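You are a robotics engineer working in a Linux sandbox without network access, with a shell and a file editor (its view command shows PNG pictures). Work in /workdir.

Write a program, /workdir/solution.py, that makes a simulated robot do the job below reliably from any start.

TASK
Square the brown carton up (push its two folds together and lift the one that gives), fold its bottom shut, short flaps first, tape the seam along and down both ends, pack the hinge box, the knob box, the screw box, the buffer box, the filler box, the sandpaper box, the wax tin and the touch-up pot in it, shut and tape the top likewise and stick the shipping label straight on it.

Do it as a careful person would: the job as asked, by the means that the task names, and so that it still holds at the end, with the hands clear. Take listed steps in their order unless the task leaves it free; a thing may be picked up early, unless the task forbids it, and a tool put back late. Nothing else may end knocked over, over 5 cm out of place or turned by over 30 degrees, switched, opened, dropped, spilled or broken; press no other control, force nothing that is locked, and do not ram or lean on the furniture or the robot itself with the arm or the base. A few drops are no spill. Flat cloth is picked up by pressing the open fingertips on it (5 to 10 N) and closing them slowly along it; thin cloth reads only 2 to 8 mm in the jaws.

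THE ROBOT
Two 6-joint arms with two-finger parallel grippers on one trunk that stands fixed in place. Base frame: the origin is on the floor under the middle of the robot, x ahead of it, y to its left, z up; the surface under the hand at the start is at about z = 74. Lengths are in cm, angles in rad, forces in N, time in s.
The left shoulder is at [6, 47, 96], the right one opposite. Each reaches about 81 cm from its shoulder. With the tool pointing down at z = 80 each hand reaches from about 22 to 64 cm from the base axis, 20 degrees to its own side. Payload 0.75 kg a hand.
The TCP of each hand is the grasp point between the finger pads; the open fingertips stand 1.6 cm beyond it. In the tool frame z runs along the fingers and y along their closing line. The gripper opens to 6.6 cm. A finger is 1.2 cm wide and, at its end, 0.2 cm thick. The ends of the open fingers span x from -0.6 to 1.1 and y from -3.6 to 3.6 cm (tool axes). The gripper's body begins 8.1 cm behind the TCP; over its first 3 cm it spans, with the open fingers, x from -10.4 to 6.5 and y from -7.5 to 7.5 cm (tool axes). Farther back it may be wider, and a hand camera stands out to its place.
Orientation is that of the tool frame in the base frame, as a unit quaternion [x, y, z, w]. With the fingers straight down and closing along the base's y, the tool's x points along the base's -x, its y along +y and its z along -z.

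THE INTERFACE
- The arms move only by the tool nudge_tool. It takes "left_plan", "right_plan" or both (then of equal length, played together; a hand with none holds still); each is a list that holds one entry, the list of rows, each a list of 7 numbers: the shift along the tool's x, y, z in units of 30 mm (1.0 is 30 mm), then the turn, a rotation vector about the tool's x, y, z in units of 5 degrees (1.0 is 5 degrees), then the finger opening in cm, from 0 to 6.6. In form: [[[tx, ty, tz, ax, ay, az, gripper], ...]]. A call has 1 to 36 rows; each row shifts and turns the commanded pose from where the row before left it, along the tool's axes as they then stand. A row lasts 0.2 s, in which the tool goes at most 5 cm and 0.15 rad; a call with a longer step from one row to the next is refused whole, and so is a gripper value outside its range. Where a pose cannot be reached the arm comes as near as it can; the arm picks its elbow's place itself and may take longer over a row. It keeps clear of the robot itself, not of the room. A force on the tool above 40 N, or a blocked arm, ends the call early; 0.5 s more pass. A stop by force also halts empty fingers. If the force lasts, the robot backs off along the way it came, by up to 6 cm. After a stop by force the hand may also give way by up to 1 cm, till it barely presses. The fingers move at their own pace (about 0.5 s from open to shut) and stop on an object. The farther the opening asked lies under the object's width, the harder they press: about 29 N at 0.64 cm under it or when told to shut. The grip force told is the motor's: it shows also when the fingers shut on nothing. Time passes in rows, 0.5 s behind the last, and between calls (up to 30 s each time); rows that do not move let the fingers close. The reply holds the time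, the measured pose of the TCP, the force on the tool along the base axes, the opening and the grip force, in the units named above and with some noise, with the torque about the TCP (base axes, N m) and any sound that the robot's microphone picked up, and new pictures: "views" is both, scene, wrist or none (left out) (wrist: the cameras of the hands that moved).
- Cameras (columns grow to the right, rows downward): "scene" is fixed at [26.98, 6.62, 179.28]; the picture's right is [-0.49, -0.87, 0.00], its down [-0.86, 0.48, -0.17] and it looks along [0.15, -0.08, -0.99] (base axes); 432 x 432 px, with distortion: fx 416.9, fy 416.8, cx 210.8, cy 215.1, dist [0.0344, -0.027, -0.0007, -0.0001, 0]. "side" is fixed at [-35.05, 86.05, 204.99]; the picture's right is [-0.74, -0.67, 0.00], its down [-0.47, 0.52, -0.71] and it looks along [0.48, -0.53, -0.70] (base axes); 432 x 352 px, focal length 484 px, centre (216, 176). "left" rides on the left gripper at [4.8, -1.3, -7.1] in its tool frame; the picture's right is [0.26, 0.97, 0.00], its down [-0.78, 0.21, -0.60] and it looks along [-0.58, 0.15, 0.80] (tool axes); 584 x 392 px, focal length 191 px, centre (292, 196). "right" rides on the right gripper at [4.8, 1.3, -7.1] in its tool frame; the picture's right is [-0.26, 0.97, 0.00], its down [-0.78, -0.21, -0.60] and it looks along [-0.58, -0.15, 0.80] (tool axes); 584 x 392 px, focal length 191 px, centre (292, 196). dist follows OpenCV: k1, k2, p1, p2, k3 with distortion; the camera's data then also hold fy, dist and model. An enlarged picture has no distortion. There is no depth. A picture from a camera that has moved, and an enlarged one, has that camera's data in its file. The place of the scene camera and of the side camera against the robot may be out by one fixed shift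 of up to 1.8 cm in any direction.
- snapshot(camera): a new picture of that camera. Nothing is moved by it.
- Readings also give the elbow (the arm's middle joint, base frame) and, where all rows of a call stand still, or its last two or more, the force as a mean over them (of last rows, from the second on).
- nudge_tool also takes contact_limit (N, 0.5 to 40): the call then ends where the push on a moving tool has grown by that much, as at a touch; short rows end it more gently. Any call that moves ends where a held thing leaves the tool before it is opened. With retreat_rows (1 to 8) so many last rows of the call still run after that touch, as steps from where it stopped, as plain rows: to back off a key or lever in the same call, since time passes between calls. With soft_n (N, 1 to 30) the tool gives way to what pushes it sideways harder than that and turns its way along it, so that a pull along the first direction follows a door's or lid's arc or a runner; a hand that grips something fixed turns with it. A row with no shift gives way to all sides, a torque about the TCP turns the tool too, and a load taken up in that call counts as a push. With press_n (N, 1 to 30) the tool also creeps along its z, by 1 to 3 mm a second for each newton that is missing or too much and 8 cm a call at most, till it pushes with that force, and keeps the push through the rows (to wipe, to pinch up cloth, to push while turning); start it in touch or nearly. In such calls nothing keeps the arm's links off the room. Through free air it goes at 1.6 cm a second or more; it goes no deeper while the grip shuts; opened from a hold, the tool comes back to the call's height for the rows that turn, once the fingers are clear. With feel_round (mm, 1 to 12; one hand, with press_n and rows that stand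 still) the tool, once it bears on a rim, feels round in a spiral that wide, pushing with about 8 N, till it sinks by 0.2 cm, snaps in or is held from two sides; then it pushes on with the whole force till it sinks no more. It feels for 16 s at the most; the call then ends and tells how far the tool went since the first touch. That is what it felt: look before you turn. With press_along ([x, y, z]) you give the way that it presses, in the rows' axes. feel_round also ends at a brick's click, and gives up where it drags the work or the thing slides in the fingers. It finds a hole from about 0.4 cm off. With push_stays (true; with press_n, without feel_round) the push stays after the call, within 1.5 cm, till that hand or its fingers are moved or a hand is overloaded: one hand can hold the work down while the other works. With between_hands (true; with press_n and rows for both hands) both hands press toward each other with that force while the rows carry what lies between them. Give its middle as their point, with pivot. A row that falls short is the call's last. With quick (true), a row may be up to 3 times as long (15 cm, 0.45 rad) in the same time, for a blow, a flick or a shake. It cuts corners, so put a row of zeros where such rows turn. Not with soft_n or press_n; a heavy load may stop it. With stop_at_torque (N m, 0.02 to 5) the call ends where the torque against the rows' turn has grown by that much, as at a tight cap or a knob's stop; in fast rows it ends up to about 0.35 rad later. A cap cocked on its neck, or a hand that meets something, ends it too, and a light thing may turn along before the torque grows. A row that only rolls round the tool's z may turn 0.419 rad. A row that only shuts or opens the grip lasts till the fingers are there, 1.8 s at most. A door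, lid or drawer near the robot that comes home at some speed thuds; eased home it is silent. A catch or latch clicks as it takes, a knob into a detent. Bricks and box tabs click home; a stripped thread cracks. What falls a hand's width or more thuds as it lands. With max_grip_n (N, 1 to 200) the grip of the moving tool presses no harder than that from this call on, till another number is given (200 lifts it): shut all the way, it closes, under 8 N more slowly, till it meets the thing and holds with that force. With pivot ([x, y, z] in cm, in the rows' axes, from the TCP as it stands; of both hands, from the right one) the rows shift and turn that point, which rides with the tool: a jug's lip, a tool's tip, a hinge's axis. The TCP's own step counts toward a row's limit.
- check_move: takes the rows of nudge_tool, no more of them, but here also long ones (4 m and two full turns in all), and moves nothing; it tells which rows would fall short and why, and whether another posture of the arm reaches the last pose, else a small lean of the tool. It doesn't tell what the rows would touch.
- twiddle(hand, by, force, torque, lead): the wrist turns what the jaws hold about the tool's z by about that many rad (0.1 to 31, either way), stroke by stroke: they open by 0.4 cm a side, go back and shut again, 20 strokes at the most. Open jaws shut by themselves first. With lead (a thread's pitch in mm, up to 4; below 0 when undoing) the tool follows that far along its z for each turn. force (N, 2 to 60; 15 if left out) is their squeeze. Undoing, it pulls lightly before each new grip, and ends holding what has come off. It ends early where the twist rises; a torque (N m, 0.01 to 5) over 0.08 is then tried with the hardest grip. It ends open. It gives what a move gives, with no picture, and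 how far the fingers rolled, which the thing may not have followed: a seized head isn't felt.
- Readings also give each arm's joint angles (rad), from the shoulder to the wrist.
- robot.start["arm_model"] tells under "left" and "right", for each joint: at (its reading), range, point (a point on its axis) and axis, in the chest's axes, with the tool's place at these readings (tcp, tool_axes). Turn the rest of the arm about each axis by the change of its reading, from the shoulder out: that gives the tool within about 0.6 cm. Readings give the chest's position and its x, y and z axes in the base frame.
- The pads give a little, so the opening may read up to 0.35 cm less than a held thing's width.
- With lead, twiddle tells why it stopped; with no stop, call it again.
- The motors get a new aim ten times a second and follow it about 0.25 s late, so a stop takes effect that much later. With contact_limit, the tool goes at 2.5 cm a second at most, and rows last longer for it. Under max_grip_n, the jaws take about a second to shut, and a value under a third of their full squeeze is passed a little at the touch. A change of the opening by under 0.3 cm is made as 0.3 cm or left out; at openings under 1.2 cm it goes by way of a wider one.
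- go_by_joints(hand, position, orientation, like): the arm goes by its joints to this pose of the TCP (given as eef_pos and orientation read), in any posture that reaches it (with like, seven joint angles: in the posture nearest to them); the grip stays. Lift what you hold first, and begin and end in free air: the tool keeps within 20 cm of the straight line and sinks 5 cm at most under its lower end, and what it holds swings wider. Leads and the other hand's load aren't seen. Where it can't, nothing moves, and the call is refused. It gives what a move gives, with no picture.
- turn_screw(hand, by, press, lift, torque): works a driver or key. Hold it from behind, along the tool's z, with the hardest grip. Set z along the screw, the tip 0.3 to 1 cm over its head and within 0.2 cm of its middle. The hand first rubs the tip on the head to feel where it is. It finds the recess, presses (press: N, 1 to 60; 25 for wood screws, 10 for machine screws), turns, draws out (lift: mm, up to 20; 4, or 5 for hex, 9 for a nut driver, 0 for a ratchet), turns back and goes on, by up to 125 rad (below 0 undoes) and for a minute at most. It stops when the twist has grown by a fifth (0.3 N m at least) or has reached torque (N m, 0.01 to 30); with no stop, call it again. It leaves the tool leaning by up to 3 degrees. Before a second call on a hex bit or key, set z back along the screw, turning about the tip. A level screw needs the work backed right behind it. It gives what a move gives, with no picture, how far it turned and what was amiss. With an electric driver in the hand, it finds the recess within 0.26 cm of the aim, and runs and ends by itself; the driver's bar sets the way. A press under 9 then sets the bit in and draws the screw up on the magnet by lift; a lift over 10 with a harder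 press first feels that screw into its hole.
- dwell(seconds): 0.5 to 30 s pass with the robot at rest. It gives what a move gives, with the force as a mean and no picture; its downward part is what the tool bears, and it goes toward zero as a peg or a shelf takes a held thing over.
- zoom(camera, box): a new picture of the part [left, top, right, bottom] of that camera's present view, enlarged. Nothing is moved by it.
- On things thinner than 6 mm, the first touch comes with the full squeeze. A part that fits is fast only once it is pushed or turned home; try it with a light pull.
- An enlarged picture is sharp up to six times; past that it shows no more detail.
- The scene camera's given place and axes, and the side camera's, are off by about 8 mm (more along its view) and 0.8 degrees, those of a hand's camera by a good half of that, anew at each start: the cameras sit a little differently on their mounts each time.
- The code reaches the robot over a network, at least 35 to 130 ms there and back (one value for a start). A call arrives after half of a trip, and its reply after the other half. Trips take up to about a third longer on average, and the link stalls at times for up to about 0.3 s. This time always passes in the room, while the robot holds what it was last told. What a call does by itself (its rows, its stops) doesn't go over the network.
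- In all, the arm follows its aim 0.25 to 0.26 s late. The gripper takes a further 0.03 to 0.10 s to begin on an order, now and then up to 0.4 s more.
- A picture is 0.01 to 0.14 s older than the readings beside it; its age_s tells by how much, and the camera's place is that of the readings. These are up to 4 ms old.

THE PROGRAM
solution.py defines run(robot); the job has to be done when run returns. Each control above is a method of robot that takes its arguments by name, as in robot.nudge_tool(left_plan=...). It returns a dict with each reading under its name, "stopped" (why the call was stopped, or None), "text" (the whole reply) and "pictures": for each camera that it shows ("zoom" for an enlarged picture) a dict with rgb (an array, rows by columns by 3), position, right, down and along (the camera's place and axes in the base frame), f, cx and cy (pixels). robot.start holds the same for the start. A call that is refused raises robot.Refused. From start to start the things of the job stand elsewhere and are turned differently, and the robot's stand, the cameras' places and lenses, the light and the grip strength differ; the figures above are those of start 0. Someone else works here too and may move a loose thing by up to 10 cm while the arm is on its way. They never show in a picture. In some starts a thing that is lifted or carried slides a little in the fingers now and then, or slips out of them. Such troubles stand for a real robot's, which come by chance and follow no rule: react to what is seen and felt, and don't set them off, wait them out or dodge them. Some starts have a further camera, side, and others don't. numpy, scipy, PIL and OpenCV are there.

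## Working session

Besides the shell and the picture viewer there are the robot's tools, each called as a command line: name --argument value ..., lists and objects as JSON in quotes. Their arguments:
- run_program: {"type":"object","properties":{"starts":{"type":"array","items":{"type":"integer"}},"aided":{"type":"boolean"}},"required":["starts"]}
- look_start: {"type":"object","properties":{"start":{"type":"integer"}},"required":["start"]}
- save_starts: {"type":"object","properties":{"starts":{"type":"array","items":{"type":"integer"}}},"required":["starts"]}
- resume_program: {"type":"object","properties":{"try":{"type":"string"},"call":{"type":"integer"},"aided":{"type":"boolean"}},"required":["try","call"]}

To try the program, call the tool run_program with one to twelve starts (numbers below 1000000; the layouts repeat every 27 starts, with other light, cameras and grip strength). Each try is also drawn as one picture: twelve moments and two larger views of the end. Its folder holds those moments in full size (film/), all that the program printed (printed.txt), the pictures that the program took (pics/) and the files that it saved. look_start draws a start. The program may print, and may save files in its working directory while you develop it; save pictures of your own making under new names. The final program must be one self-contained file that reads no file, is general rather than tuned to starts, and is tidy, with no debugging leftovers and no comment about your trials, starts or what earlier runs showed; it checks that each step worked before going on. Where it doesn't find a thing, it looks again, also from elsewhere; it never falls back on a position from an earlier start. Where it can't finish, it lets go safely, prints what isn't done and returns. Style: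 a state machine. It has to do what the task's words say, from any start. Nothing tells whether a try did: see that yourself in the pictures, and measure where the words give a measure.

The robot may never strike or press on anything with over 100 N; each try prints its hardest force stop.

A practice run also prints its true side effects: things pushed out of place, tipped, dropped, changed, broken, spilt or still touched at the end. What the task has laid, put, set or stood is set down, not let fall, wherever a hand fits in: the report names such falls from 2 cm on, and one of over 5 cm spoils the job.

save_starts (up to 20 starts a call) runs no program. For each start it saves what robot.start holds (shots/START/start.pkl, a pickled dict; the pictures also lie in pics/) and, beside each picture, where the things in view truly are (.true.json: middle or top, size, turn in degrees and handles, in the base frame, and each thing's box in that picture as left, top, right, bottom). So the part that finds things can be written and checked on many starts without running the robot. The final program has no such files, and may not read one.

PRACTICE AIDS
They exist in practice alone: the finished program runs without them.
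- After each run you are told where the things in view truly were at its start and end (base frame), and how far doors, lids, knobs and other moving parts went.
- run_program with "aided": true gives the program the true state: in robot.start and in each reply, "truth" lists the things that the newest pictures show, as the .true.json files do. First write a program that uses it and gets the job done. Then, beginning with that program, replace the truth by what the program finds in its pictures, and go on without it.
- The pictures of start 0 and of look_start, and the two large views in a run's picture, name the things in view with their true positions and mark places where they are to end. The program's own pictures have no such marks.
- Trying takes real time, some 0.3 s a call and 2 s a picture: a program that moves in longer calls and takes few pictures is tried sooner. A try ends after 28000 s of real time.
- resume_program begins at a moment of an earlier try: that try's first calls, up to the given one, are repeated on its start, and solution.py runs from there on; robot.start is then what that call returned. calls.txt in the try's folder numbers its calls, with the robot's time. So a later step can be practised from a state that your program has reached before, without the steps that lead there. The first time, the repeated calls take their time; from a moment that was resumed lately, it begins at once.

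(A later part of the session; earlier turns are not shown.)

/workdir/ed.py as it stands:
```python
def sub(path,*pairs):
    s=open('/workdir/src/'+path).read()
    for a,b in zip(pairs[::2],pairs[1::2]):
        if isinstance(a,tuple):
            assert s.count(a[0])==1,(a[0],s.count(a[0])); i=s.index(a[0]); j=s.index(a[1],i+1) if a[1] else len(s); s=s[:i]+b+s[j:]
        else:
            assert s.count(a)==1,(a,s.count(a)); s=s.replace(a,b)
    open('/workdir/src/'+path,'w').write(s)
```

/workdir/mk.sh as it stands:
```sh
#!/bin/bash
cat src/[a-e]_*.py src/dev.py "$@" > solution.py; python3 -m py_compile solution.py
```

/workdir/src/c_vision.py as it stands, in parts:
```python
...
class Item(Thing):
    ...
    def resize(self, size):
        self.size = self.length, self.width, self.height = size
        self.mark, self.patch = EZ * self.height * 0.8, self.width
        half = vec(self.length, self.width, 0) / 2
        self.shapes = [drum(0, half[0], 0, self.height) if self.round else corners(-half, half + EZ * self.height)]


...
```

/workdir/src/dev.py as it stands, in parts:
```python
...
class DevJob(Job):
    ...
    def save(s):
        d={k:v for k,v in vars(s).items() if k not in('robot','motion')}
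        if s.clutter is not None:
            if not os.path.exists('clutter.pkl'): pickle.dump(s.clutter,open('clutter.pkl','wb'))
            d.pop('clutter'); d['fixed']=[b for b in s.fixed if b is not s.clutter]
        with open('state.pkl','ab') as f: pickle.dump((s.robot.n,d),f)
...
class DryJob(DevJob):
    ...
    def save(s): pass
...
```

```bash
cd /workdir && grep -h -E "TAPE N 0 " runs/08[5-9]_*/log.txt runs/09*_*/log.txt | grep ",L" | awk '{split($9,a,","); print a[4], a[2], $6, "deeper", $5}' | sort | uniq -c | sort -k2,2V | awk '{print}' | head -80; ls runs/091_start60/pics | sed -n 1,400p | tr '\n' ' ' | cut -c1-1500
```

```text
      1 L-11 -13.9 RIP deeper 0.00
      1 L-12 -13.9 - deeper 0.40
      1 L-12 -13.9 RIP deeper 0.00
      1 L-12 -14.0 - deeper 0.30
      1 L-12 -14.0 - deeper 0.40
      1 L-12 -14.0 RIP deeper 0.00
      1 L-12 -14.1 - deeper 0.30
      2 L-12 -14.2 - deeper 0.30
      1 L-13 -13.7 RIP deeper 0.00
      2 L-13 -13.9 - deeper 0.30
      1 L-14 -13.7 RIP deeper 0.00
      1 L-14 -14.1 RIP deeper 0.00
      1 L-14 -14.4 RIP deeper 0.00
      2 L-14 -13.9 RIP deeper 0.00
      1 L-15 -13.6 RIP deeper 0.40
      1 L-15 -13.8 RIP deeper 0.40
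      1 L-15 -14.0 - deeper 0.00
      2 L-15 -13.9 - deeper 0.00
      3 L-15 -13.9 RIP deeper 0.00
      5 L-15 -13.8 RIP deeper 0.00
      1 L-16 -13.4 RIP deeper 0.00
      1 L-16 -13.7 - deeper 0.00
      1 L-16 -13.8 RIP deeper 0.00
      1 L-16 -14.0 RIP deeper 0.00
      2 L-16 -13.9 RIP deeper 0.00
      1 L-17 -13.6 RIP deeper 0.00
      1 L-17 -13.7 RIP deeper 0.00
      1 L-17 -13.8 - deeper 0.40
      1 L-17 -13.9 RIP deeper 0.00
      1 L-17 -14.0 RIP deeper 0.00
      4 L-17 -13.8 RIP deeper 0.00
      1 L-18 -13.4 - deeper 0.30
      1 L-18 -13.6 - deeper 0.40
      1 L-18 -13.7 - deeper 0.00
      1 L-18 -13.7 - deeper 0.30
      1 L-18 -13.7 RIP deeper 0.00
      1 L-18 -13.8 RIP deeper 0.00
      1 L-19 -11.9 - deeper 0.40
      1 L-19 -12.1 - deeper 0.75
      1 L-19 -12.8 - deeper 0.40
      1 L-19 -13.6 RIP deeper 0.30
      1 L-19 -13.7 - deeper 0.00
      1 L-20 -13.2 RIP deeper 0.40
      1 L-20 -14.0 - deeper 0.00
000_left.json 000_left.png 000_right.json 000_right.png 000_scene.json 000_scene.png 000_side.json 000_side.png 001_left.json 001_left.png 001_right.json 001_right.png 002_left.json 002_left.png 002_right.json 002_right.png 003_left.json 003_left.png 003_right.json 003_right.png 005_left.json 005_left.png 005_right.json 005_right.png 006_left.json 006_left.png 006_right.json 006_right.png 007_left.json 007_left.png 007_right.json 007_right.png 009_left.json 009_left.png 009_right.json 009_right.png 010_left.json 010_left.png 010_right.json 010_right.png 017_left.json 017_left.png 028_left.json 028_left.png 031_left.json 031_left.png 036_scene.json 036_scene.png 041_left.json 041_left.png 045_right.json 045_right.png 050_left.json 050_left.png 064_left.json 064_left.png 070_right.json 070_right.png 075_left.json 075_left.png 076_right.json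 076_right.png 098_left.json 098_left.png 101_left.json 101_left.png 103_right.json 103_right.png 105_right.json 105_right.png 128_left.json 128_left.png 130_left.json 130_left.png 133_right.json 133_right.png 135_right.json 135_right.png 150_left.json 150_left.png 152_left.json 152_left.png 154_right.json 154_right.png 157_right.json 157_right.png 171_left.json 171_left.png 173_left.json 173_left.png 175_right.json 175_right.png 177_right.json 177_right.png 187_left.json 187_left.png 189_left.json 189_left.png 191_right.json 191_right.png 193_right.json 193_right.png 197_right.json 197_right.png 212_left.json 212_left.png 214_left.json 214_l
```

```bash
cd /workdir && sed -n 184,186p runs/091_start60/calls.txt | cut -c1-600; ls runs/091_start60 runs/091_start60/film; sed -n 1,110p src/dev.py | cut -c1-260
```

```text
184 376.1 s nudge_tool
185 376.2 s snapshot
186 377.8 s nudge_tool
runs/091_start60:
calls.txt
clutter.pkl
film
film.png
log.txt
pics
printed.txt
solution.py
state.pkl
views.pkl

runs/091_start60/film:
00_0s.png
01_31s.png
02_61s.png
03_88s.png
04_120s.png
05_172s.png
06_222s.png
07_310s.png
08_390s.png
09_469s.png
10_647s.png
11_649s.png


# ---- development helpers
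import pickle, time, os, sys, types, traceback, copy
_mod=types.ModuleType('devmod'); sys.modules['devmod']=_mod
for _k,_v in list(globals().items()):
    if isinstance(_v,type) and _v.__module__==__name__: _v.__module__='devmod'; setattr(_mod,_k,_v)
np.set_printoptions(precision=2,suppress=True,linewidth=250)
DRY=os.environ.get('DRY')
LOG=open('log.txt','w',buffering=1)
def say(*a): print(re.sub(r'\[ +','[',re.sub(r'(?<=\S) +',' ',' '.join(map(str,a)))),file=LOG)
NAMES={'flat carton':'brown carton','tape gun':'red tape gun'}
class Rec:
    def __init__(s,robot):
        s.r=robot; s.start=robot.start; s.Refused=robot.Refused; s.n=0; s.truth={}; s.see(robot.start); s.clock=0
    def see(s,r):
        s.clock=r.get('clock',getattr(s,'clock',0))
        for t in r.get('truth') or []: s.truth[t['name']]=dict(t,n=s.n)
    def __getattr__(s,name):
        if name.startswith('__'): raise AttributeError
        f=getattr(s.r,name)
        def g(**k):
            r=f(**k); s.n+=1; s.see(r); return r
        return g
def logged(name,show):
    f=globals()[name]
    def g(*a,**k):
        t=time.time(); r=f(*a,**k); say('  PLAN',name,show(r,*a),'%.1fs'%(time.time()-t)); return r
    globals()[name]=g
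logged('plan_squaring',lambda r,*a:'%.2f slide %s shift %s x %s stop %s lead %s'%(r[0],(a[0].inv()@r[1].blank).p[:2],r[1].shift,r[1].x,r[1].stop_style,r[1].lead_style))
logged('plan_standing',lambda r,*a:'%.2f lift %s early %s yaw %s swing %.0f'%(r[0],r[1].lift,r[1].early,r[1].goal.values[2],np.degrees(np.arcsin(-r[1].pinch.R[1,2]))))
logged('plan_gun_grip',lambda r,*a:'off %.0f'%r.gap(GUN_GRIP)[1])
logged('plan_label',lambda r,*a:'%.2f %s'%r)
logged('plan_packing',lambda r,i,pk,f,pl,o:'%s %.2f %s %s at %s best pick %.2f'%(i.name,r[0],r[1] and tuple(r[1]),r[2],np.round(pl,1),pk[0][0] if pk else -9))
logged('pick_options',lambda r,i,*a:'%s %s %d'%(i.name,i.pose.p[:2].round(),len(r)))
logged('plan_setting_aside',lambda r,i,*a:'%s %.2f %s %s -> %s'%(i.name,r[0],r[1] and tuple(r[1]),i.pose.p[:2].round(),r[2] and r[2].p[:2]))
logged('plan_dragging',lambda r,i,*a:'%s %.2f %s %s'%(i.name,r[0],r[1],r[2][2].p))
_route=route
def route(arm,goal,obstacles):
    t=time.time(); p=_route(arm,goal,obstacles)
    c=[clearance(arm_points(arm.hand,q,arm.grip,arm.load),obstacles) for q in p]; k=int(np.argmin(c))
    if c[k]<.7 or time.time()-t>2:
        P=arm_points(arm.hand,p[k],arm.grip,arm.load); say('  ROUTE',arm.hand,'room %.1f at %d/%d'%(c[k],k,len(p)),min(obstacles,key=lambda o:o.distance(P).min()).name,'%.1fs'%(time.time()-t))
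    return p
class DevMotion(Motion):
    job=None
    def trace(s,paths,**o):
        w=[]
        for h,p in paths.items():
            p=np.array(p); sl=[slack(q) for q in p]; k=int(np.argmin(sl))
            if sl[k]<2 or p[:,2].max()>164: w.append('%s slack %.0f at %d/%d q=%s'%(h,sl[k],k,len(p),np.round(p[k])))
            if np.abs(p[:,4]).min()<8 and sys._getframe(1).f_code.co_name=='move': w.append('%s singular %.0f'%(h,np.abs(p[:,4]).min()))
        if DRY and sys._getframe(1).f_code.co_name=='move':
            n=len(p); low={}; j=s.job; W=j.obstacles(j.carton,j.blank)+[BENCH_TOP] if j.state not in('pack','take_label') else j.obstacles()
            for k in range(0,n):
                pts={h:arm_points(h,paths[h][k] if h in paths else a.q,a.grip,a.load if j.state=='tape' else None) for h,a in s.arms.items()}
                for h in paths:
                    for B in W:
                        d=clearance(pts[h],[B])
                        if d<low.get((h,B.name),(-1.05 if B.name=='bench' and j.state in('square','open_up','clear') else .3,))[0]: low[h,B.name]=(d,k)
                if np.linalg.norm(pts[LEFT].mean(0)-pts[RIGHT].mean(0))<35:
                    d=cKDTree(pts[LEFT]).query(pts[RIGHT],distance_upper_bound=3)[0].min()
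                    if d<low.get(('hands',''),(1.2,))[0]: low['hands','']=(d,k)
            w+=['%s/%s %.1f at %d/%d'%(*key,*v,n) for key,v in low.items()]
        if w: say('  WARN',where(),'; '.join(w))
        return super().trace(paths,**o)
    def play(s,commands,**o):
        if DRY:
            for h in commands:
                a=s.arms[h]; a.joints=a.aim.copy(); a.command=commands[h][-1]; a.reported=forward(h,a.joints); a.opening=a.grip
            s.robot.n+=1; s.robot.clock+=.2*len(commands[h])+.6; s.heard.update(['snap']*where().startswith('tear_off')); return
        r=super().play(commands,**o); t=''
        for h in commands:
            a=s.arms[h]; t+=' %s %s e%s F%s g%.1f'%(h[0],np.round(a.tip,1),np.round(a.pose.p-a.goal.p,1),np.round(a.force).astype(int),a.opening)
        extra=[l for l in s.reply['text'].split('\n') if not re.match(r'(left|right)_(eef_pos|orientation|force|wrist_torque|opening|gripper_force|joint angles|elbow|mean force):|chest|clock|stops so|(left|right) joints allow',l)]
        say(s.robot.n,'%.0f'%s.reply['clock'],where(),t,*extra)
        if any('heard' in l and not re.fullmatch(r'heard: (rip|snap)',l) for l in extra) or r: say('  NOTE',s.robot.n,where(),*extra)
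        return r
def where():
    f=sys._getframe(1); skip=('play','trace','move','go','push','travel','where','swing','jaws','roll','lead','press','_press','lower','carry','look_at','view_carton')
    while f.f_code.co_name in skip: f=f.f_back
    return '%s:%d'%(f.f_code.co_name,f.f_lineno)
class DevJob(Job):
    state=''
    def __init__(s,robot):
        super().__init__(Rec(robot)); s.motion=DevMotion(s.robot); s.arms=s.motion.arms; s.motion.job=s
    def true(s,name,fresh=12):
        t=s.robot.truth.get(NAMES.get(name,name)); return t if t and t['n']>=s.robot.n-fresh else None
    def err(s,thing):
        t=s.true(thing.name,30)
        if not t or thing.pose is None: return '?'
        yaw=t['yaw']+90*(thing.name in('flat carton','shipping label'))
        return '%s %.0f'%(np.round(thing.pose.p[:2]-t['centre'][:2],1),wrap(thing.yaw-yaw,90 if 'knob' in thing.name else 180)*(not getattr(thing,'round',0)))
    def carton_truth(s,c):
        t=s.true('brown carton')
        if not t: return '?'
        T={k[13:]:v['now'] for k,v in s.robot.truth.items() if 'now' in v and v['n']>=s.robot.n-12}
        w=[f(T[k]) for k,f in(('right wall',float),('left wall',float),('back wall',lambda v:180-v)) if k in T]
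        front=c.panels()[2]; mid=(front[0]+front[1])/2; mid=mid-c.top.R[:,2]*HIGH
        if c.stance==UPRIGHT: mid=c.top@vec(WIDE,0,-HIGH)
        m='top' if c.stance==UPRIGHT else 'bottom'; order=('back','front') if c.stance==UPRIGHT else ('front','back')
        return 'err %s yaw %.0f tilt %s wall %s/%.0f flaps %s / %s'%(np.round(mid-t['centre'],1),wrap(c.values[2]-t['yaw']-90,180),t['tilt'],w[:1],90-c.shear,[T.get('%s %s flap'%(k,m)) for k in('right','left',*order)],np.round(c.flaps))
    def keep(s,tag,views,*more):
        with open('views.pkl','ab') as f:
            out=[]
            for v in views:
                u=copy.copy(v); u.colours=None; u.arm=copy.copy(v.arm); u.rgb=cv2.imencode('.png',v.rgb)[1]; out.append(u)
            pickle.dump((tag,s.robot.n,out,more,s.robot.truth),f)
    def save(s):
        d={k:v for k,v in vars(s).items() if k not in('robot','motion')}
```

```bash
cd /workdir && python - <<'E'
from PIL import Image
import glob
a=Image.open('runs/091_start60/film/08_390s.png'); print(a.size)
fs=sorted(glob.glob('runs/091_start60/pics/*_right.png')); print([f[-13:-10] for f in fs][15:30])
fs2=sorted(glob.glob('runs/091_start60/pics/*_left.png')); print([f[-12:-9] for f in fs2][15:])
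a=a.crop((a.size[0]*.3,a.size[1]*.1,a.size[0]*.95,a.size[1]*.8)).resize((900,970),Image.LANCZOS); a.save('v/a.png')
E
```

```text
(640, 400)
['135', '154', '157', '175', '177', '191', '193', '197', '221', '223', '225', '227', '229', '231', '233']
['075', '098', '101', '128', '130', '150', '152', '171', '173', '187', '189', '212', '214', '304', '307', '326', '328']
```

View /workdir/v/a.png

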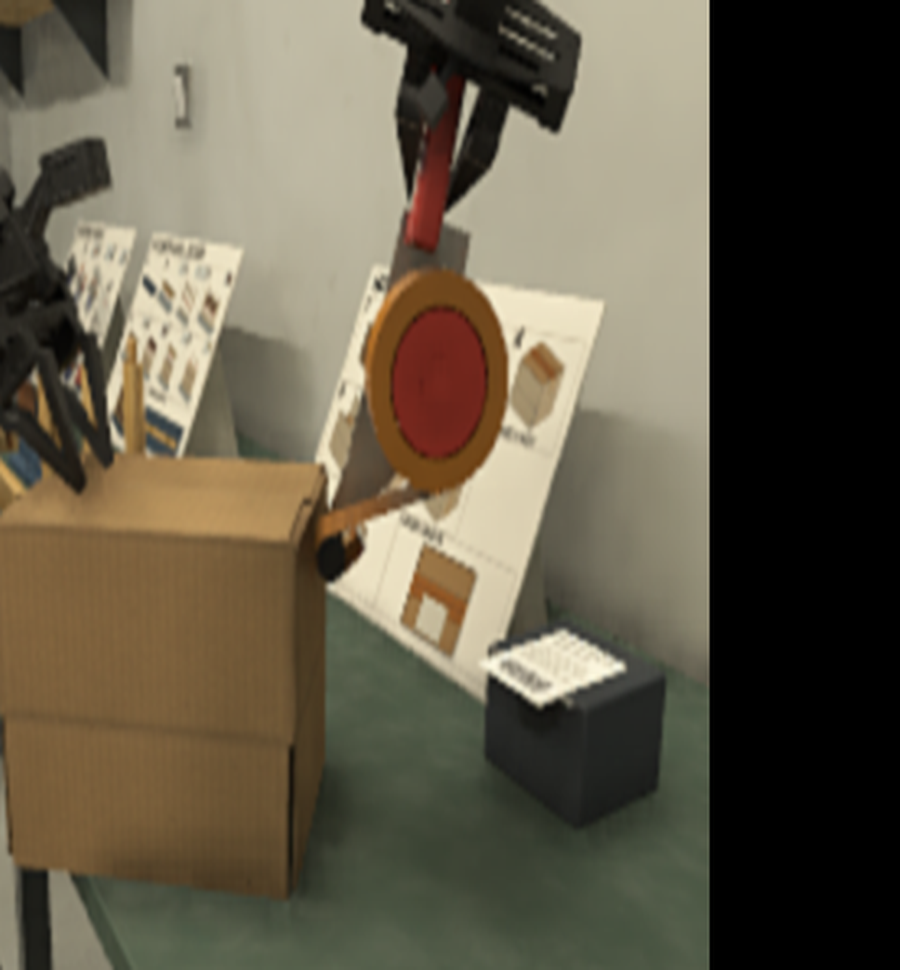

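```bash
cd /workdir && python - <<'E'
from ed import sub
sub('dev.py',"np.round(a.force).astype(int),a.opening)\n","np.round(a.force).astype(int),a.opening)\n            if a.load is not None: t+=' G%.0f'%s.reply[h+'_gripper_force']+(' T%s'%np.round(s.reply[h+'_wrist_torque'],2))*(s.job.state=='tape')\n")
E
cat > x.py <<'E'
TRUE_ROLLER=True
STOP_AT=None
CUT=1500
E
./mk.sh x.py; sed -n 110,150p src/dev.py | cut -c1-260; sed -n 176,230p src/dev.py | cut -c1-260
```

```text
    def save(s):
        d={k:v for k,v in vars(s).items() if k not in('robot','motion')}
        if s.clutter is not None:
            if not os.path.exists('clutter.pkl'): pickle.dump(s.clutter,open('clutter.pkl','wb'))
            d.pop('clutter'); d['fixed']=[b for b in s.fixed if b is not s.clutter]
        with open('state.pkl','ab') as f: pickle.dump((s.robot.n,d),f)
    def restore(s,run,n):
        f=open('/workdir/runs/%s/state.pkl'%run,'rb')
        while 1:
            k,d=pickle.load(f)
            if k==n: break
        vars(s).update(d); s.motion.arms=s.arms; s.robot.n=n; s.clutter=pickle.load(open('/workdir/runs/%s/clutter.pkl'%run,'rb'))
        s.fixed.append(s.clutter)
        if 'clock' in s.robot.start: s.motion.take(s.robot.start)
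    def search(s,thing,views,near=None):
        before=thing.pose; r=super().search(thing,views,near)
        if before is not None: say('  SEARCH',thing.name,r,before.p[:2],'->',thing.pose.p[:2],s.err(thing))
        return r
    def follow(s,thing,views):
        before=thing.pose; m=refit(views,thing)[1]; r=super().follow(thing,views)
        say('  SEE',thing.name,r,'m%.2f'%m,'moved %.1f'%thing.pose.gap(before)[0],'err',s.err(thing))
        if len(views)<9 or thing is s.blank: s.keep('follow',views,thing)
        return r
    def check_stowed(s,item,hand):
        super().check_stowed(item,hand); t=s.true(item.name)
        say('  STOWED',item.name,s.packed[item.name].p,'true',t and (np.round(s.carton.foot.inv()@t['centre'],1),wrap(t['yaw']-s.carton.values[2]-90,180).round(),t['tilt']))
    def bears_down(s,h):
        r=super().bears_down(h) or bool(DRY); say('  BEARS',r,'%.2f'%(s.arms[h].pose.p-s.arms[h].goal.p)[2],s.arms[h].force)
        return r and not (SABOTAGE and s.state=='open_up')
    def squeeze(s):
        F=super().squeeze(); L,R=s.arms.values(); say('  SQUEEZE %.0f %.2f'%(F,np.linalg.norm(L.tip-R.tip)-np.linalg.norm(L.goal.ahead(TIP).p-R.goal.ahead(TIP).p))); return F
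JOB=[None]
_fit_carton=fit_carton
def fit_carton(views,guesses,loose=(12,12,12,12)):
    j=JOB[0]; t=time.time(); c,m=_fit_carton(views,guesses,loose); say('  CARTON',j.state,c.stance,len(views),'m%.2f'%m,np.round(c.values[:3],1),j.carton_truth(c),'%.1fs'%(time.time()-t))
    j.keep('carton',views,guesses,loose,c); return c,m
_fit_hanging_gun=fit_hanging_gun
def fit_hanging_gun(views,gun,tool,hanging):
    j=JOB[0]; h,m=_fit_hanging_gun(views,gun,tool,hanging); t=j.true('tape gun'); G=tool@h.inv(); N=tool@hanging.inv(); e=''
    if t:
        d=unit(np.array(t['centre'])-t['handles'][0]); z=unit(G.R[:,2]-d*(d@G.R[:,2])); T=Pose(t['centre'],axes(z,turn(z,-10.36)@d)); C=j.carton.top.R
        r=([t['centre'] for n,t in T.items() if n=='end rail']+[(0,min((32.5,37.5,42.5),key=lambda y:abs(y-46-K.p[1])))])[0]; dx=5*(int(DRY) in(6,15)); y=r[1]
        C=s.clutter=Clutter.__new__(Clutter); cells=np.moveaxis(np.indices(C.CELLS),0,-1)+C.low
        front=max(69+dx,max(i.pose.p[0] for i in s.items.values() if abs(i.pose.p[1]-y+35)<24)+3.3)
        B=[Block('',Pose((45.5+dx,y,74)),(10,4.5,4)),Block('',Pose((30.5+dx,y+4,74)),(2.2,7.5,3)),Block('',Pose((front+15,y-38,74)),(15,20,40)),Block('',Pose((45+dx,y+25,74)),(9,14,4))]+[Block('',Pose((x+dx,y,74)),(1.5,2.8,21)) for x in(39,45.5,52)]
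        solid=np.min([b.distance(cells) for b in B],axis=0)<0
        C.field=np.float32(ndimage.distance_transform_edt(~solid)-ndimage.distance_transform_edt(solid))-.5
        C.inland=ndimage.distance_transform_edt((cells[:,:,0,0]>22+dx)&(cells[:,:,0,1]>y-97))
        s.choose_workplace(); s.fixed.append(C)
        for h,a in s.arms.items(): a.joints=postures(h,SURVEY[-1][h==RIGHT])[0][0]; a.aim=a.joints.copy()
        return 'clear'
    def see(s,*hands): return [None]
    def locate(s,thing,views=()): pass
    def holds(s,*a): return True
    def squeeze(s): return 22
    def lower(s,h,r): s.push(**{h:r})
    def gives(s,plan,h):
        a=np.r_[0:31:5]; s.push(left=list(map(plan.stop,a)),right=list(map(plan.lead,a))); return True
    def check_stowed(s,*a): pass
    def save(s): pass
if DRY:
    def fit_carton(views,guesses,loose=None):
        if len(views)<2: say('  WARN',JOB[0].state,'views',len(views))
        return guesses[0],1
    def fit_hanging_gun(views,gun,tool,hanging):
        if len(views)<2: say('  WARN gun views',len(views))
        return hanging,1
    def refit(views,thing): return thing.pose,1
RESUME={}
STOP_AT=os.environ.get("STOP")
def run(robot):
    job=JOB[0]=(DryJob if DRY else DevJob)(robot); job.state='survey'
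    k=int(re.search(r'start(\d+)',os.getcwd()).group(1)) if not DRY else 0
    job.number=k
    if k in RESUME and not DRY: job.restore(*RESUME[k])
    visits=Counter()
    try:
        while job.state not in('done',STOP_AT) and job.robot.clock<CUT:
            visits[job.state]+=1
            if visits[job.state]>min(MOST_VISITS.get(job.state,6),PATIENCE if job.state=='recover' else 99):
                job.state='done' if job.state=='give_up' else 'give_up'; continue
            job.save(); say('STATE',job.state,job.robot.n,'t %.0f'%job.robot.clock)
            try: job.state=getattr(job,job.state)()
            except (Trouble,robot.Refused) as e:
                say('TROUBLE',job.state,job.robot.n,e,[f.lineno for f in traceback.extract_tb(e.__traceback__)[1:3]])
                if DRY: raise
                job.robot.snapshot(camera='scene'); job.state=job.state if job.state=='give_up' else 'recover'
    except Exception as e:
        say('FAIL',job.state,job.robot.n,repr(e),'' if isinstance(e,Trouble) else traceback.format_exc())
    if not DRY: job.robot.snapshot(camera='scene')
    say('END',job.state,job.robot.n,'t %.0f'%job.robot.clock,job.undone)
PATIENCE=3
CUT=1250
SABOTAGE={}
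```

```bash
cd /workdir && echo "PATIENCE=6" >> x.py && ./mk.sh x.py
```

```text
(no output)
```

run_program --starts '[108,110,112,114,117,119,121,123,126,128,131,133]' --aided true

```text
start 108: the program ran to its end; ended at 1170 s after 581 calls; force stops 3, the hardest at 40 N; side effects: none; picture: runs/092_start108/film.png
truly, at the start (base frame, cm): brown carton middle [41.0, -13.5, 74.2], turned -90.0 degrees; hinge box middle [32.4, 3.3, 75.8], turned 84.0 degrees; brown carton inside top [36.5, -13.5, 82.8], turned -90.0 degrees; knob box middle [61.9, 24.4, 76.0], turned -104.0 degrees; screw box middle [50.0, 20.0, 75.4], turned 102.0 degrees; buffer box middle [42.2, 18.4, 75.1], turned 163.0 degrees; filler box middle [48.0, 10.0, 75.1], turned -100.0 degrees; sandpaper box middle [31.8, 15.8, 75.2], turned -106.0 degrees; wax tin middle [60.7, 8.6, 75.3], turned -54.0 degrees; touch-up pot middle [63.3, -11.2, 76.0], turned 9.0 degrees; shipping label middle [65.5, -38.0, 81.5], turned -90.0 degrees; brown carton back wall middle [41.0, -30.5, 75.2], turned to 178.0 degrees (shut 90.0, open 0.0); brown carton back top flap middle [50.4, -30.5, 75.2], turned to 0.0 degrees (shut 90.0, open 0.0); brown carton right wall middle [41.0, -34.0, 74.5], turned to 2.0 degrees (shut 90.0, open 0.0); brown carton back bottom flap middle [31.6, -30.5, 75.2], turned to 0.0 degrees (shut 90.0, open 0.0); brown carton right top flap middle [50.0, -34.0, 74.5], turned to -0.0 degrees (shut 90.0, open 0.0)
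truly, at the end (base frame, cm): brown carton middle [40.6, -1.4, 79.2], turned -36.0 degrees; hinge box middle [37.5, -5.7, 76.1], turned -35.0 degrees; brown carton inside top [35.5, -8.4, 74.8], turned -36.0 degrees; screw box middle [37.4, -5.8, 79.3], turned 141.0 degrees; buffer box middle [26.5, -6.8, 75.9], turned 145.0 degrees; filler box middle [31.1, -1.4, 75.8], turned 141.0 degrees; touch-up pot middle [34.5, -12.7, 76.4], turned -78.0 degrees; shipping label middle [65.5, -38.0, 81.5], turned -90.0 degrees; brown carton back top flap middle [30.8, -15.3, 88.7], turned to 4.3 degrees (shut 90.0, open 0.0); end rail middle [39.0, 32.5, 84.3], turned -90.0 degrees; middle rail middle [45.5, 32.5, 84.3], turned -90.0 degrees; pin hinge middle [30.5, 29.7, 76.0], turned -90.0 degrees; pin hinge middle [30.5, 37.3, 76.0], turned -90.0 degrees; brown carton right top flap middle [41.9, -13.1, 84.3], turned to 85.8 degrees (shut 90.0, open 0.0); end rail middle [52.0, 32.5, 84.3], turned -90.0 degrees; brown carton back wall middle [30.6, -15.6, 79.3], turned to 90.7 degrees (shut 90.0, open 0.0)
truly, parts that move: brown carton back wall turns from 90 (shut) to 0 (open) degrees: 178 at the start, 45 to 178 on the way, 90.7 at the end; brown carton back top flap turns from 90 (shut) to 0 (open) degrees: 0 at the start, -1.1 to 14 on the way, 4.3 at the end; brown carton right wall turns from 90 (shut) to 0 (open) degrees: 2 at the start, 2 to 135 on the way, 89.3 at the end; brown carton back bottom flap turns from 90 (shut) to 0 (open) degrees: 0 at the start, -2.5 to 90.7 on the way, 89.8 at the end; brown carton right top flap turns from 90 (shut) to 0 (open) degrees: -0 at the start, -0 to 141 on the way, 85.8 at the end; brown carton left bottom flap turns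 from 90 (shut) to 0 (open) degrees: 0 at the start, 0 to 172 on the way, 89.7 at the end; brown carton front bottom flap turns from 90 (shut) to 0 (open) degrees: 0 at the start, -1.4 to 90.7 on the way, 89.8 at the end; brown carton right bottom flap turns from 90 (shut) to 0 (open) degrees: -0 at the start, -0 to 172 on the way, 89.7 at the end

start 110: the program ran to its end; ended at 1511 s after 643 calls; force stops 0; side effects: none; picture: runs/092_start110/film.png
truly, at the start (base frame, cm): hinge box middle [37.1, 13.9, 75.8], turned -92.0 degrees; brown carton inside top [36.5, -3.5, 82.8], turned -90.0 degrees; knob box middle [27.5, 25.7, 76.0], turned 158.0 degrees; screw box middle [65.2, 21.4, 75.4], turned -83.0 degrees; buffer box middle [35.7, 29.5, 75.1], turned -169.0 degrees; filler box middle [52.3, 16.1, 75.1], turned -78.0 degrees; sandpaper box middle [47.8, 30.5, 75.2], turned -45.0 degrees; wax tin middle [61.5, -5.5, 75.3], turned -15.0 degrees; touch-up pot middle [36.5, 22.1, 76.0], turned -11.0 degrees; shipping label middle [65.5, -28.0, 81.5], turned -90.0 degrees; brown carton left bottom flap middle [32.0, 0.0, 74.9], turned to 0.0 degrees (shut 90.0, open 0.0); brown carton front bottom flap middle [31.6, -3.5, 74.2], turned to 0.0 degrees (shut 90.0, open 0.0); brown carton left wall middle [41.0, 0.0, 74.9], turned to 2.0 degrees (shut 90.0, open 0.0); brown carton back bottom flap middle [31.6, -20.5, 75.2], turned to 0.0 degrees (shut 90.0, open 0.0); brown carton back wall middle [41.0, -20.5, 75.2], turned to 178.0 degrees (shut 90.0, open 0.0); brown carton left top flap middle [50.0, 0.0, 74.9], turned to 0.0 degrees (shut 90.0, open 0.0)
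truly, at the end (base frame, cm): brown carton middle [42.3, -3.9, 79.2], turned -85.0 degrees; hinge box middle [58.3, 31.9, 75.8], turned 164.0 degrees; brown carton inside top [33.6, -4.6, 74.8], turned -85.0 degrees; knob box middle [26.6, 29.0, 76.0], turned -41.0 degrees; screw box middle [65.2, 21.4, 75.4], turned -83.0 degrees; buffer box middle [30.5, -14.0, 76.0], turned 94.0 degrees; filler box middle [35.9, 2.9, 76.2], turned 96.0 degrees; sandpaper box middle [38.0, -12.8, 76.2], turned 95.0 degrees; wax tin middle [61.5, -5.5, 75.3], turned -15.0 degrees; touch-up pot middle [62.8, 43.7, 76.0], turned -74.0 degrees; shipping label middle [65.5, -28.0, 81.5], turned -90.0 degrees; brown carton right top flap middle [34.8, -17.1, 88.2], turned to 0.5 degrees (shut 90.0, open 0.0); end rail middle [39.0, 42.5, 84.3], turned -90.0 degrees; middle rail middle [45.5, 42.5, 84.3], turned -90.0 degrees; brown carton back top flap middle [25.1, -6.1, 88.6], turned to 0.4 degrees (shut 90.0, open 0.0); brown carton left top flap middle [32.6, 7.2, 88.2], turned to 0.0 degrees (shut 90.0, open 0.0)
truly, parts that move: brown carton left bottom flap turns from 90 (shut) to 0 (open) degrees: 0 at the start, 0 to 172 on the way, 94.7 at the end; brown carton front bottom flap turns from 90 (shut) to 0 (open) degrees: 0 at the start, -1.3 to 90.6 on the way, 90.2 at the end; brown carton left wall turns from 90 (shut) to 0 (open) degrees: 2 at the start, 2 to 91.2 on the way, 87.7 at the end; brown carton back bottom flap turns from 90 (shut) to 0 (open) degrees: 0 at the start, -2.6 to 90.7 on the way, 90.4 at the end; brown carton back wall turns from 90 (shut) to 0 (open) degrees: 178 at the start, 45 to 178 on the way, 92.3 at the end; brown carton left top flap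 turns from 90 (shut) to 0 (open) degrees: 0 at the start, 0 to 0 on the way, 0 at the end; brown carton right bottom flap turns from 90 (shut) to 0 (open) degrees: -0 at the start, -0 to 172 on the way, 92.5 at the end; brown carton right wall turns from 90 (shut) to 0 (open) degrees: 2 at the start, 2 to 135 on the way, 87.7 at the end

start 112: the program ran to its end; ended at 1548 s after 864 calls; force stops 0; side effects: none; picture: runs/092_start112/film.png
truly, at the start (base frame, cm): brown carton middle [35.8, -15.6, 74.2], turned -90.0 degrees; hinge box middle [34.7, 16.6, 75.8], turned 121.0 degrees; brown carton inside top [31.3, -15.6, 82.8], turned -90.0 degrees; knob box middle [33.5, 3.8, 76.0], turned -55.0 degrees; screw box middle [57.4, -5.9, 75.4], turned -35.0 degrees; buffer box middle [39.5, 24.6, 75.1], turned -2.0 degrees; filler box middle [57.6, -20.7, 75.1], turned 93.0 degrees; sandpaper box middle [48.0, 22.0, 75.2], turned 88.0 degrees; wax tin middle [46.1, 8.0, 75.3], turned -178.0 degrees; touch-up pot middle [54.6, 13.8, 76.0], turned -64.0 degrees; shipping label middle [70.9, -40.3, 81.5], turned -99.0 degrees; brown carton left wall middle [35.8, -12.1, 74.9], turned to 2.0 degrees (shut 90.0, open 0.0); brown carton left bottom flap middle [26.8, -12.1, 74.9], turned to 0.0 degrees (shut 90.0, open 0.0); brown carton front bottom flap middle [26.4, -15.6, 74.2], turned to 0.0 degrees (shut 90.0, open 0.0); end rail middle [39.0, 32.5, 84.3], turned -90.0 degrees; brown carton left top flap middle [44.8, -12.1, 74.9], turned to 0.0 degrees (shut 90.0, open 0.0)
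truly, at the end (base frame, cm): brown carton middle [41.6, -4.0, 79.2], turned -85.0 degrees; hinge box middle [60.5, 43.1, 75.8], turned 177.0 degrees; brown carton inside top [33.0, -4.8, 74.8], turned -85.0 degrees; knob box middle [57.1, 22.5, 76.0], turned 64.0 degrees; screw box middle [57.4, -5.9, 75.4], turned -35.0 degrees; buffer box middle [39.5, 24.6, 75.1], turned -2.0 degrees; filler box middle [35.6, 2.7, 76.3], turned 95.0 degrees; sandpaper box middle [37.0, -12.3, 76.5], turned -88.0 degrees; wax tin middle [46.1, 8.0, 75.3], turned -178.0 degrees; touch-up pot middle [54.6, 13.8, 76.0], turned -64.0 degrees; shipping label middle [70.9, -40.3, 81.5], turned -99.0 degrees; brown carton right top flap middle [34.1, -17.2, 88.2], turned to -0.0 degrees (shut 90.0, open 0.0); end rail middle [39.0, 32.5, 84.3], turned -90.0 degrees; middle rail middle [45.5, 32.5, 84.3], turned -90.0 degrees; brown carton left top flap middle [31.9, 7.0, 88.2], turned to 0.0 degrees (shut 90.0, open 0.0); pin hinge middle [30.5, 29.7, 76.0], turned -90.0 degrees
truly, parts that move: brown carton left wall turns from 90 (shut) to 0 (open) degrees: 2 at the start, 2 to 93.3 on the way, 87.7 at the end; brown carton left bottom flap turns from 90 (shut) to 0 (open) degrees: 0 at the start, -1.4 to 172 on the way, 95.4 at the end; brown carton front bottom flap turns from 90 (shut) to 0 (open) degrees: 0 at the start, -1.4 to 90.3 on the way, 90 at the end; brown carton left top flap turns from 90 (shut) to 0 (open) degrees: 0 at the start, 0 to 0 on the way, 0 at the end; brown carton right wall turns from 90 (shut) to 0 (open) degrees: 2 at the start, 2 to 135 on the way, 87.7 at the end; brown carton back wall turns from 90 (shut) to 0 (open) degrees: 178 at the start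, 45 to 178 on the way, 92.3 at the end; brown carton back top flap turns from 90 (shut) to 0 (open) degrees: 0 at the start, 0 to 0.7 on the way, 0.7 at the end; brown carton front top flap turns from 90 (shut) to 0 (open) degrees: 0 at the start, 0 to 0.6 on the way, 0.6 at the end

start 114: the program ran to its end; ended at 1397 s after 715 calls; force stops 0; side effects: none; picture: runs/092_start114/film.png
truly, at the start (base frame, cm): brown carton middle [46.0, 1.5, 74.2], turned -90.0 degrees; hinge box middle [34.3, 21.9, 75.8], turned -177.0 degrees; brown carton inside top [41.5, 1.5, 82.8], turned -90.0 degrees; knob box middle [33.3, 35.2, 76.0], turned 141.0 degrees; screw box middle [52.7, 19.1, 75.4], turned -60.0 degrees; buffer box middle [43.7, 30.4, 75.1], turned 155.0 degrees; filler box middle [63.8, 11.6, 75.1], turned -111.0 degrees; sandpaper box middle [53.5, 37.5, 75.2], turned 166.0 degrees; wax tin middle [42.2, 18.2, 75.3], turned 173.0 degrees; touch-up pot middle [68.2, 30.5, 76.0], turned 52.0 degrees; shipping label middle [70.5, -23.0, 81.5], turned -90.0 degrees; end rail middle [44.0, 47.5, 84.3], turned -90.0 degrees; middle rail middle [50.5, 47.5, 84.3], turned -90.0 degrees; end rail middle [57.0, 47.5, 84.3], turned -90.0 degrees; brown carton back bottom flap middle [36.6, -15.5, 75.2], turned to 0.0 degrees (shut 90.0, open 0.0); brown carton front bottom flap middle [36.6, 1.5, 74.2], turned to 0.0 degrees (shut 90.0, open 0.0)
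truly, at the end (base frame, cm): brown carton middle [44.4, -1.5, 79.2], turned -37.0 degrees; hinge box middle [41.2, -5.5, 76.3], turned -28.0 degrees; brown carton inside top [39.1, -8.3, 74.8], turned -37.0 degrees; knob box middle [38.3, -12.3, 76.5], turned 57.0 degrees; screw box middle [30.4, -6.0, 76.1], turned -41.0 degrees; buffer box middle [43.9, -16.1, 75.8], turned -35.0 degrees; filler box middle [47.8, -10.4, 75.8], turned -45.0 degrees; sandpaper box middle [35.2, -0.9, 76.0], turned 144.0 degrees; wax tin middle [41.3, -6.0, 79.4], turned 18.0 degrees; touch-up pot middle [34.5, -9.4, 76.7], turned 29.0 degrees; shipping label middle [41.5, -5.8, 84.5], turned -127.0 degrees; brown carton back top flap middle [36.7, -12.0, 84.3], turned to 89.9 degrees (shut 90.0, open 0.0); end rail middle [44.0, 47.5, 84.3], turned -90.0 degrees; brown carton back wall middle [34.1, -15.4, 79.2], turned to 91.1 degrees (shut 90.0, open 0.0); pin hinge middle [35.5, 44.7, 76.0], turned -90.0 degrees; brown carton right top flap middle [45.4, -13.3, 83.9], turned to 90.0 degrees (shut 90.0, open 0.0)
truly, parts that move: brown carton back bottom flap turns from 90 (shut) to 0 (open) degrees: 0 at the start, -2.5 to 90.7 on the way, 90 at the end; brown carton front bottom flap turns from 90 (shut) to 0 (open) degrees: 0 at the start, -1.3 to 90.4 on the way, 90 at the end; brown carton right bottom flap turns from 90 (shut) to 0 (open) degrees: -0 at the start, -0 to 172 on the way, 89.8 at the end; brown carton left bottom flap turns from 90 (shut) to 0 (open) degrees: 0 at the start, 0 to 172 on the way, 89.7 at the end; brown carton back wall turns from 90 (shut) to 0 (open) degrees: 178 at the start, 45 to 178 on the way, 91.1 at the end; brown carton right wall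 turns from 90 (shut) to 0 (open) degrees: 2 at the start, 2 to 135 on the way, 88.9 at the end; brown carton right top flap turns from 90 (shut) to 0 (open) degrees: -0 at the start, -0 to 143.9 on the way, 90 at the end; brown carton back top flap turns from 90 (shut) to 0 (open) degrees: 0 at the start, 0 to 90.3 on the way, 89.9 at the end

start 117: the program ran to its end; ended at 957 s after 478 calls; force stops 2, the hardest at 40 N; side effects: none; picture: runs/092_start117/film.png
truly, at the start (base frame, cm): brown carton middle [41.1, -4.1, 74.2], turned -85.0 degrees; hinge box middle [60.8, 7.6, 75.8], turned -72.0 degrees; brown carton inside top [36.6, -4.5, 82.8], turned -85.0 degrees; knob box middle [29.3, 10.0, 76.0], turned 34.0 degrees; screw box middle [62.0, -5.6, 75.4], turned 67.0 degrees; buffer box middle [34.7, 19.7, 75.1], turned 12.0 degrees; filler box middle [31.5, 29.0, 75.1], turned -56.0 degrees; sandpaper box middle [42.8, 31.7, 75.2], turned 105.0 degrees; wax tin middle [58.5, 25.1, 75.3], turned -159.0 degrees; touch-up pot middle [45.4, 18.6, 76.0], turned -157.0 degrees; shipping label middle [70.3, -30.8, 81.5], turned -91.0 degrees; end rail middle [39.0, 42.5, 84.3], turned -90.0 degrees; middle rail middle [45.5, 42.5, 84.3], turned -90.0 degrees; end rail middle [52.0, 42.5, 84.3], turned -90.0 degrees; pin hinge middle [30.5, 39.7, 76.0], turned -90.0 degrees; brown carton left wall middle [40.8, -0.6, 74.9], turned to 2.0 degrees (shut 90.0, open 0.0)
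truly, at the end (base frame, cm): brown carton middle [33.2, -21.3, 87.6], turned -33.0 degrees; hinge box middle [49.0, 3.9, 75.8], turned -75.0 degrees; brown carton inside top [38.0, -14.0, 92.1], turned -33.0 degrees; knob box middle [50.1, 22.1, 76.0], turned 61.0 degrees; screw box middle [62.0, -5.6, 75.4], turned 67.0 degrees; buffer box middle [55.9, 31.3, 75.1], turned -17.0 degrees; filler box middle [32.1, 29.8, 75.1], turned 147.0 degrees; wax tin middle [45.5, 13.4, 75.3], turned 165.0 degrees; touch-up pot middle [40.5, 21.1, 76.0], turned 152.0 degrees; shipping label middle [70.3, -30.8, 81.5], turned -91.0 degrees; brown carton front bottom flap middle [35.6, -17.7, 92.7], turned to 89.5 degrees (shut 90.0, open 0.0); brown carton right bottom flap middle [45.0, -18.5, 91.2], turned to 104.8 degrees (shut 90.0, open 0.0); end rail middle [39.0, 42.5, 84.3], turned -90.0 degrees; brown carton left bottom flap middle [31.5, -9.9, 91.2], turned to 104.6 degrees (shut 90.0, open 0.0); brown carton back bottom flap middle [40.9, -10.8, 92.7], turned to 90.7 degrees (shut 90.0, open 0.0); brown carton right wall middle [48.4, -20.9, 87.6], turned to 87.7 degrees (shut 90.0, open 0.0)
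truly, parts that move: brown carton left wall turns from 90 (shut) to 0 (open) degrees: 2 at the start, 2 to 91 on the way, 87.7 at the end; brown carton back bottom flap turns from 90 (shut) to 0 (open) degrees: 0 at the start, -2.7 to 90.7 on the way, 90.7 at the end; brown carton right bottom flap turns from 90 (shut) to 0 (open) degrees: -0 at the start, -0 to 172 on the way, 104.8 at the end; brown carton back wall turns from 90 (shut) to 0 (open) degrees: 178 at the start, 45 to 178 on the way, 92.3 at the end; brown carton front bottom flap turns from 90 (shut) to 0 (open) degrees: 0 at the start, -1.4 to 89.6 on the way, 89.5 at the end; brown carton left bottom flap turns from 90 (shut) to 0 (open) degrees: 0 at the start, 0 to 172 on the way, 104.6 at the end; brown carton right wall turns from 90 (shut) to 0 (open) degrees: 2 at the start, 2 to 135 on the way, 87.7 at the end; brown carton back top flap turns from 90 (shut) to 0 (open) degrees: 0 at the start, -0.9 to 1.1 on the way, -0.9 at the end

start 119: the program ran to its end; ended at 1519 s after 850 calls; force stops 0; side effects: none; picture: runs/092_start119/film.png
truly, at the start (base frame, cm): brown carton middle [42.6, 4.7, 74.2], turned -88.0 degrees; hinge box middle [26.6, 24.3, 75.8], turned -88.0 degrees; brown carton inside top [38.2, 4.5, 82.8], turned -88.0 degrees; knob box middle [33.9, 36.0, 76.0], turned 8.0 degrees; screw box middle [62.1, 8.3, 75.4], turned -28.0 degrees; buffer box middle [55.3, 30.8, 75.1], turned 7.0 degrees; filler box middle [62.3, 19.4, 75.1], turned 105.0 degrees; sandpaper box middle [44.9, 36.6, 75.2], turned 89.0 degrees; wax tin middle [36.8, 26.5, 75.3], turned -178.0 degrees; touch-up pot middle [48.7, 23.0, 76.0], turned -41.0 degrees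; shipping label middle [63.1, -15.3, 81.5], turned -116.0 degrees; brown carton front bottom flap middle [33.3, 4.3, 74.2], turned to 0.0 degrees (shut 90.0, open 0.0); brown carton back bottom flap middle [33.9, -12.6, 75.2], turned to 0.0 degrees (shut 90.0, open 0.0); brown carton left bottom flap middle [33.5, 7.9, 74.9], turned to 0.0 degrees (shut 90.0, open 0.0); brown carton right bottom flap middle [34.4, -16.1, 74.5], turned to -0.0 degrees (shut 90.0, open 0.0); end rail middle [39.0, 52.5, 84.3], turned -90.0 degrees
truly, at the end (base frame, cm): brown carton middle [41.4, -4.1, 79.2], turned -86.0 degrees; hinge box middle [54.2, 40.3, 75.8], turned 172.0 degrees; brown carton inside top [32.8, -4.8, 74.8], turned -86.0 degrees; knob box middle [33.9, 36.0, 76.0], turned 8.0 degrees; screw box middle [62.1, 8.3, 75.4], turned -28.0 degrees; buffer box middle [28.2, 3.3, 75.8], turned 95.0 degrees; filler box middle [35.7, 2.8, 75.9], turned -87.0 degrees; sandpaper box middle [36.6, -12.4, 76.4], turned -85.0 degrees; wax tin middle [36.8, 26.5, 75.3], turned -178.0 degrees; touch-up pot middle [48.7, 23.0, 76.0], turned -41.0 degrees; shipping label middle [63.1, -15.3, 81.5], turned -116.0 degrees; brown carton right top flap middle [33.7, -17.2, 88.2], turned to 0.3 degrees (shut 90.0, open 0.0); brown carton left top flap middle [31.8, 7.0, 88.2], turned to -0.3 degrees (shut 90.0, open 0.0); end rail middle [39.0, 52.5, 84.3], turned -90.0 degrees; brown carton back top flap middle [24.2, -6.1, 88.6], turned to 0.6 degrees (shut 90.0, open 0.0); brown carton right wall middle [33.7, -17.3, 79.2], turned to 87.7 degrees (shut 90.0, open 0.0)
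truly, parts that move: brown carton front bottom flap turns from 90 (shut) to 0 (open) degrees: 0 at the start, -1.3 to 90.4 on the way, 90.1 at the end; brown carton back bottom flap turns from 90 (shut) to 0 (open) degrees: 0 at the start, -3.3 to 90.6 on the way, 90.3 at the end; brown carton left bottom flap turns from 90 (shut) to 0 (open) degrees: 0 at the start, -1.5 to 172 on the way, 90.2 at the end; brown carton right bottom flap turns from 90 (shut) to 0 (open) degrees: -0 at the start, -0 to 172 on the way, 95 at the end; brown carton back wall turns from 90 (shut) to 0 (open) degrees: 178 at the start, 45 to 178 on the way, 92.3 at the end; brown carton left wall turns from 90 (shut) to 0 (open) degrees: 2 at the start, 2 to 91.4 on the way, 87.7 at the end; brown carton right wall turns from 90 (shut) to 0 (open) degrees: 2 at the start, 2 to 135 on the way, 87.7 at the end; brown carton left top flap turns from 90 (shut) to 0 (open) degrees: 0 at the start, -0.3 to 0 on the way, -0.3 at the end

start 121: the program ran to its end; ended at 908 s after 472 calls; force stops 0; side effects: none; picture: runs/092_start121/film.png
truly, at the start (base frame, cm): hinge box middle [31.5, 6.5, 75.8], turned -87.0 degrees; brown carton inside top [36.5, -13.5, 82.8], turned -90.0 degrees; knob box middle [45.9, 24.0, 76.0], turned -177.0 degrees; screw box middle [40.0, 6.5, 75.4], turned -92.0 degrees; buffer box middle [40.4, 14.0, 75.1], turned 61.0 degrees; filler box middle [64.7, 18.9, 75.1], turned -102.0 degrees; sandpaper box middle [56.9, 17.6, 75.2], turned 156.0 degrees; wax tin middle [57.8, -1.7, 75.3], turned -89.0 degrees; touch-up pot middle [57.1, 8.9, 76.0], turned -59.0 degrees; shipping label middle [65.5, -38.0, 81.5], turned -90.0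 degrees; brown carton front bottom flap middle [31.6, -13.5, 74.2], turned to 0.0 degrees (shut 90.0, open 0.0); brown carton back wall middle [41.0, -30.5, 75.2], turned to 178.0 degrees (shut 90.0, open 0.0); brown carton left wall middle [41.0, -10.0, 74.9], turned to 2.0 degrees (shut 90.0, open 0.0); brown carton left bottom flap middle [32.0, -10.0, 74.9], turned to 0.0 degrees (shut 90.0, open 0.0); brown carton back bottom flap middle [31.6, -30.5, 75.2], turned to 0.0 degrees (shut 90.0, open 0.0); brown carton right wall middle [41.0, -34.0, 74.5], turned to 2.0 degrees (shut 90.0, open 0.0)
truly, at the end (base frame, cm): brown carton middle [28.7, -10.3, 87.6], turned -23.0 degrees; hinge box middle [62.6, 33.0, 75.8], turned 167.0 degrees; brown carton inside top [32.0, -2.3, 92.1], turned -23.0 degrees; knob box middle [45.9, 24.0, 76.0], turned -177.0 degrees; screw box middle [59.9, 42.1, 75.4], turned -5.0 degrees; buffer box middle [40.4, 14.0, 75.1], turned 61.0 degrees; filler box middle [64.7, 18.9, 75.1], turned -102.0 degrees; sandpaper box middle [56.9, 17.6, 75.2], turned 156.0 degrees; wax tin middle [57.8, -1.7, 75.3], turned -89.0 degrees; touch-up pot middle [57.1, 8.9, 76.0], turned -59.0 degrees; shipping label middle [65.5, -38.0, 81.5], turned -90.0 degrees; end rail middle [39.0, 32.5, 84.3], turned -90.0 degrees; brown carton front bottom flap middle [30.3, -6.4, 92.7], turned to 89.8 degrees (shut 90.0, open 0.0); middle rail middle [45.5, 32.5, 84.3], turned -90.0 degrees; brown carton right bottom flap middle [39.8, -5.4, 91.2], turned to 104.7 degrees (shut 90.0, open 0.0); hinge block middle [30.5, 33.5, 75.0], turned -90.0 degrees
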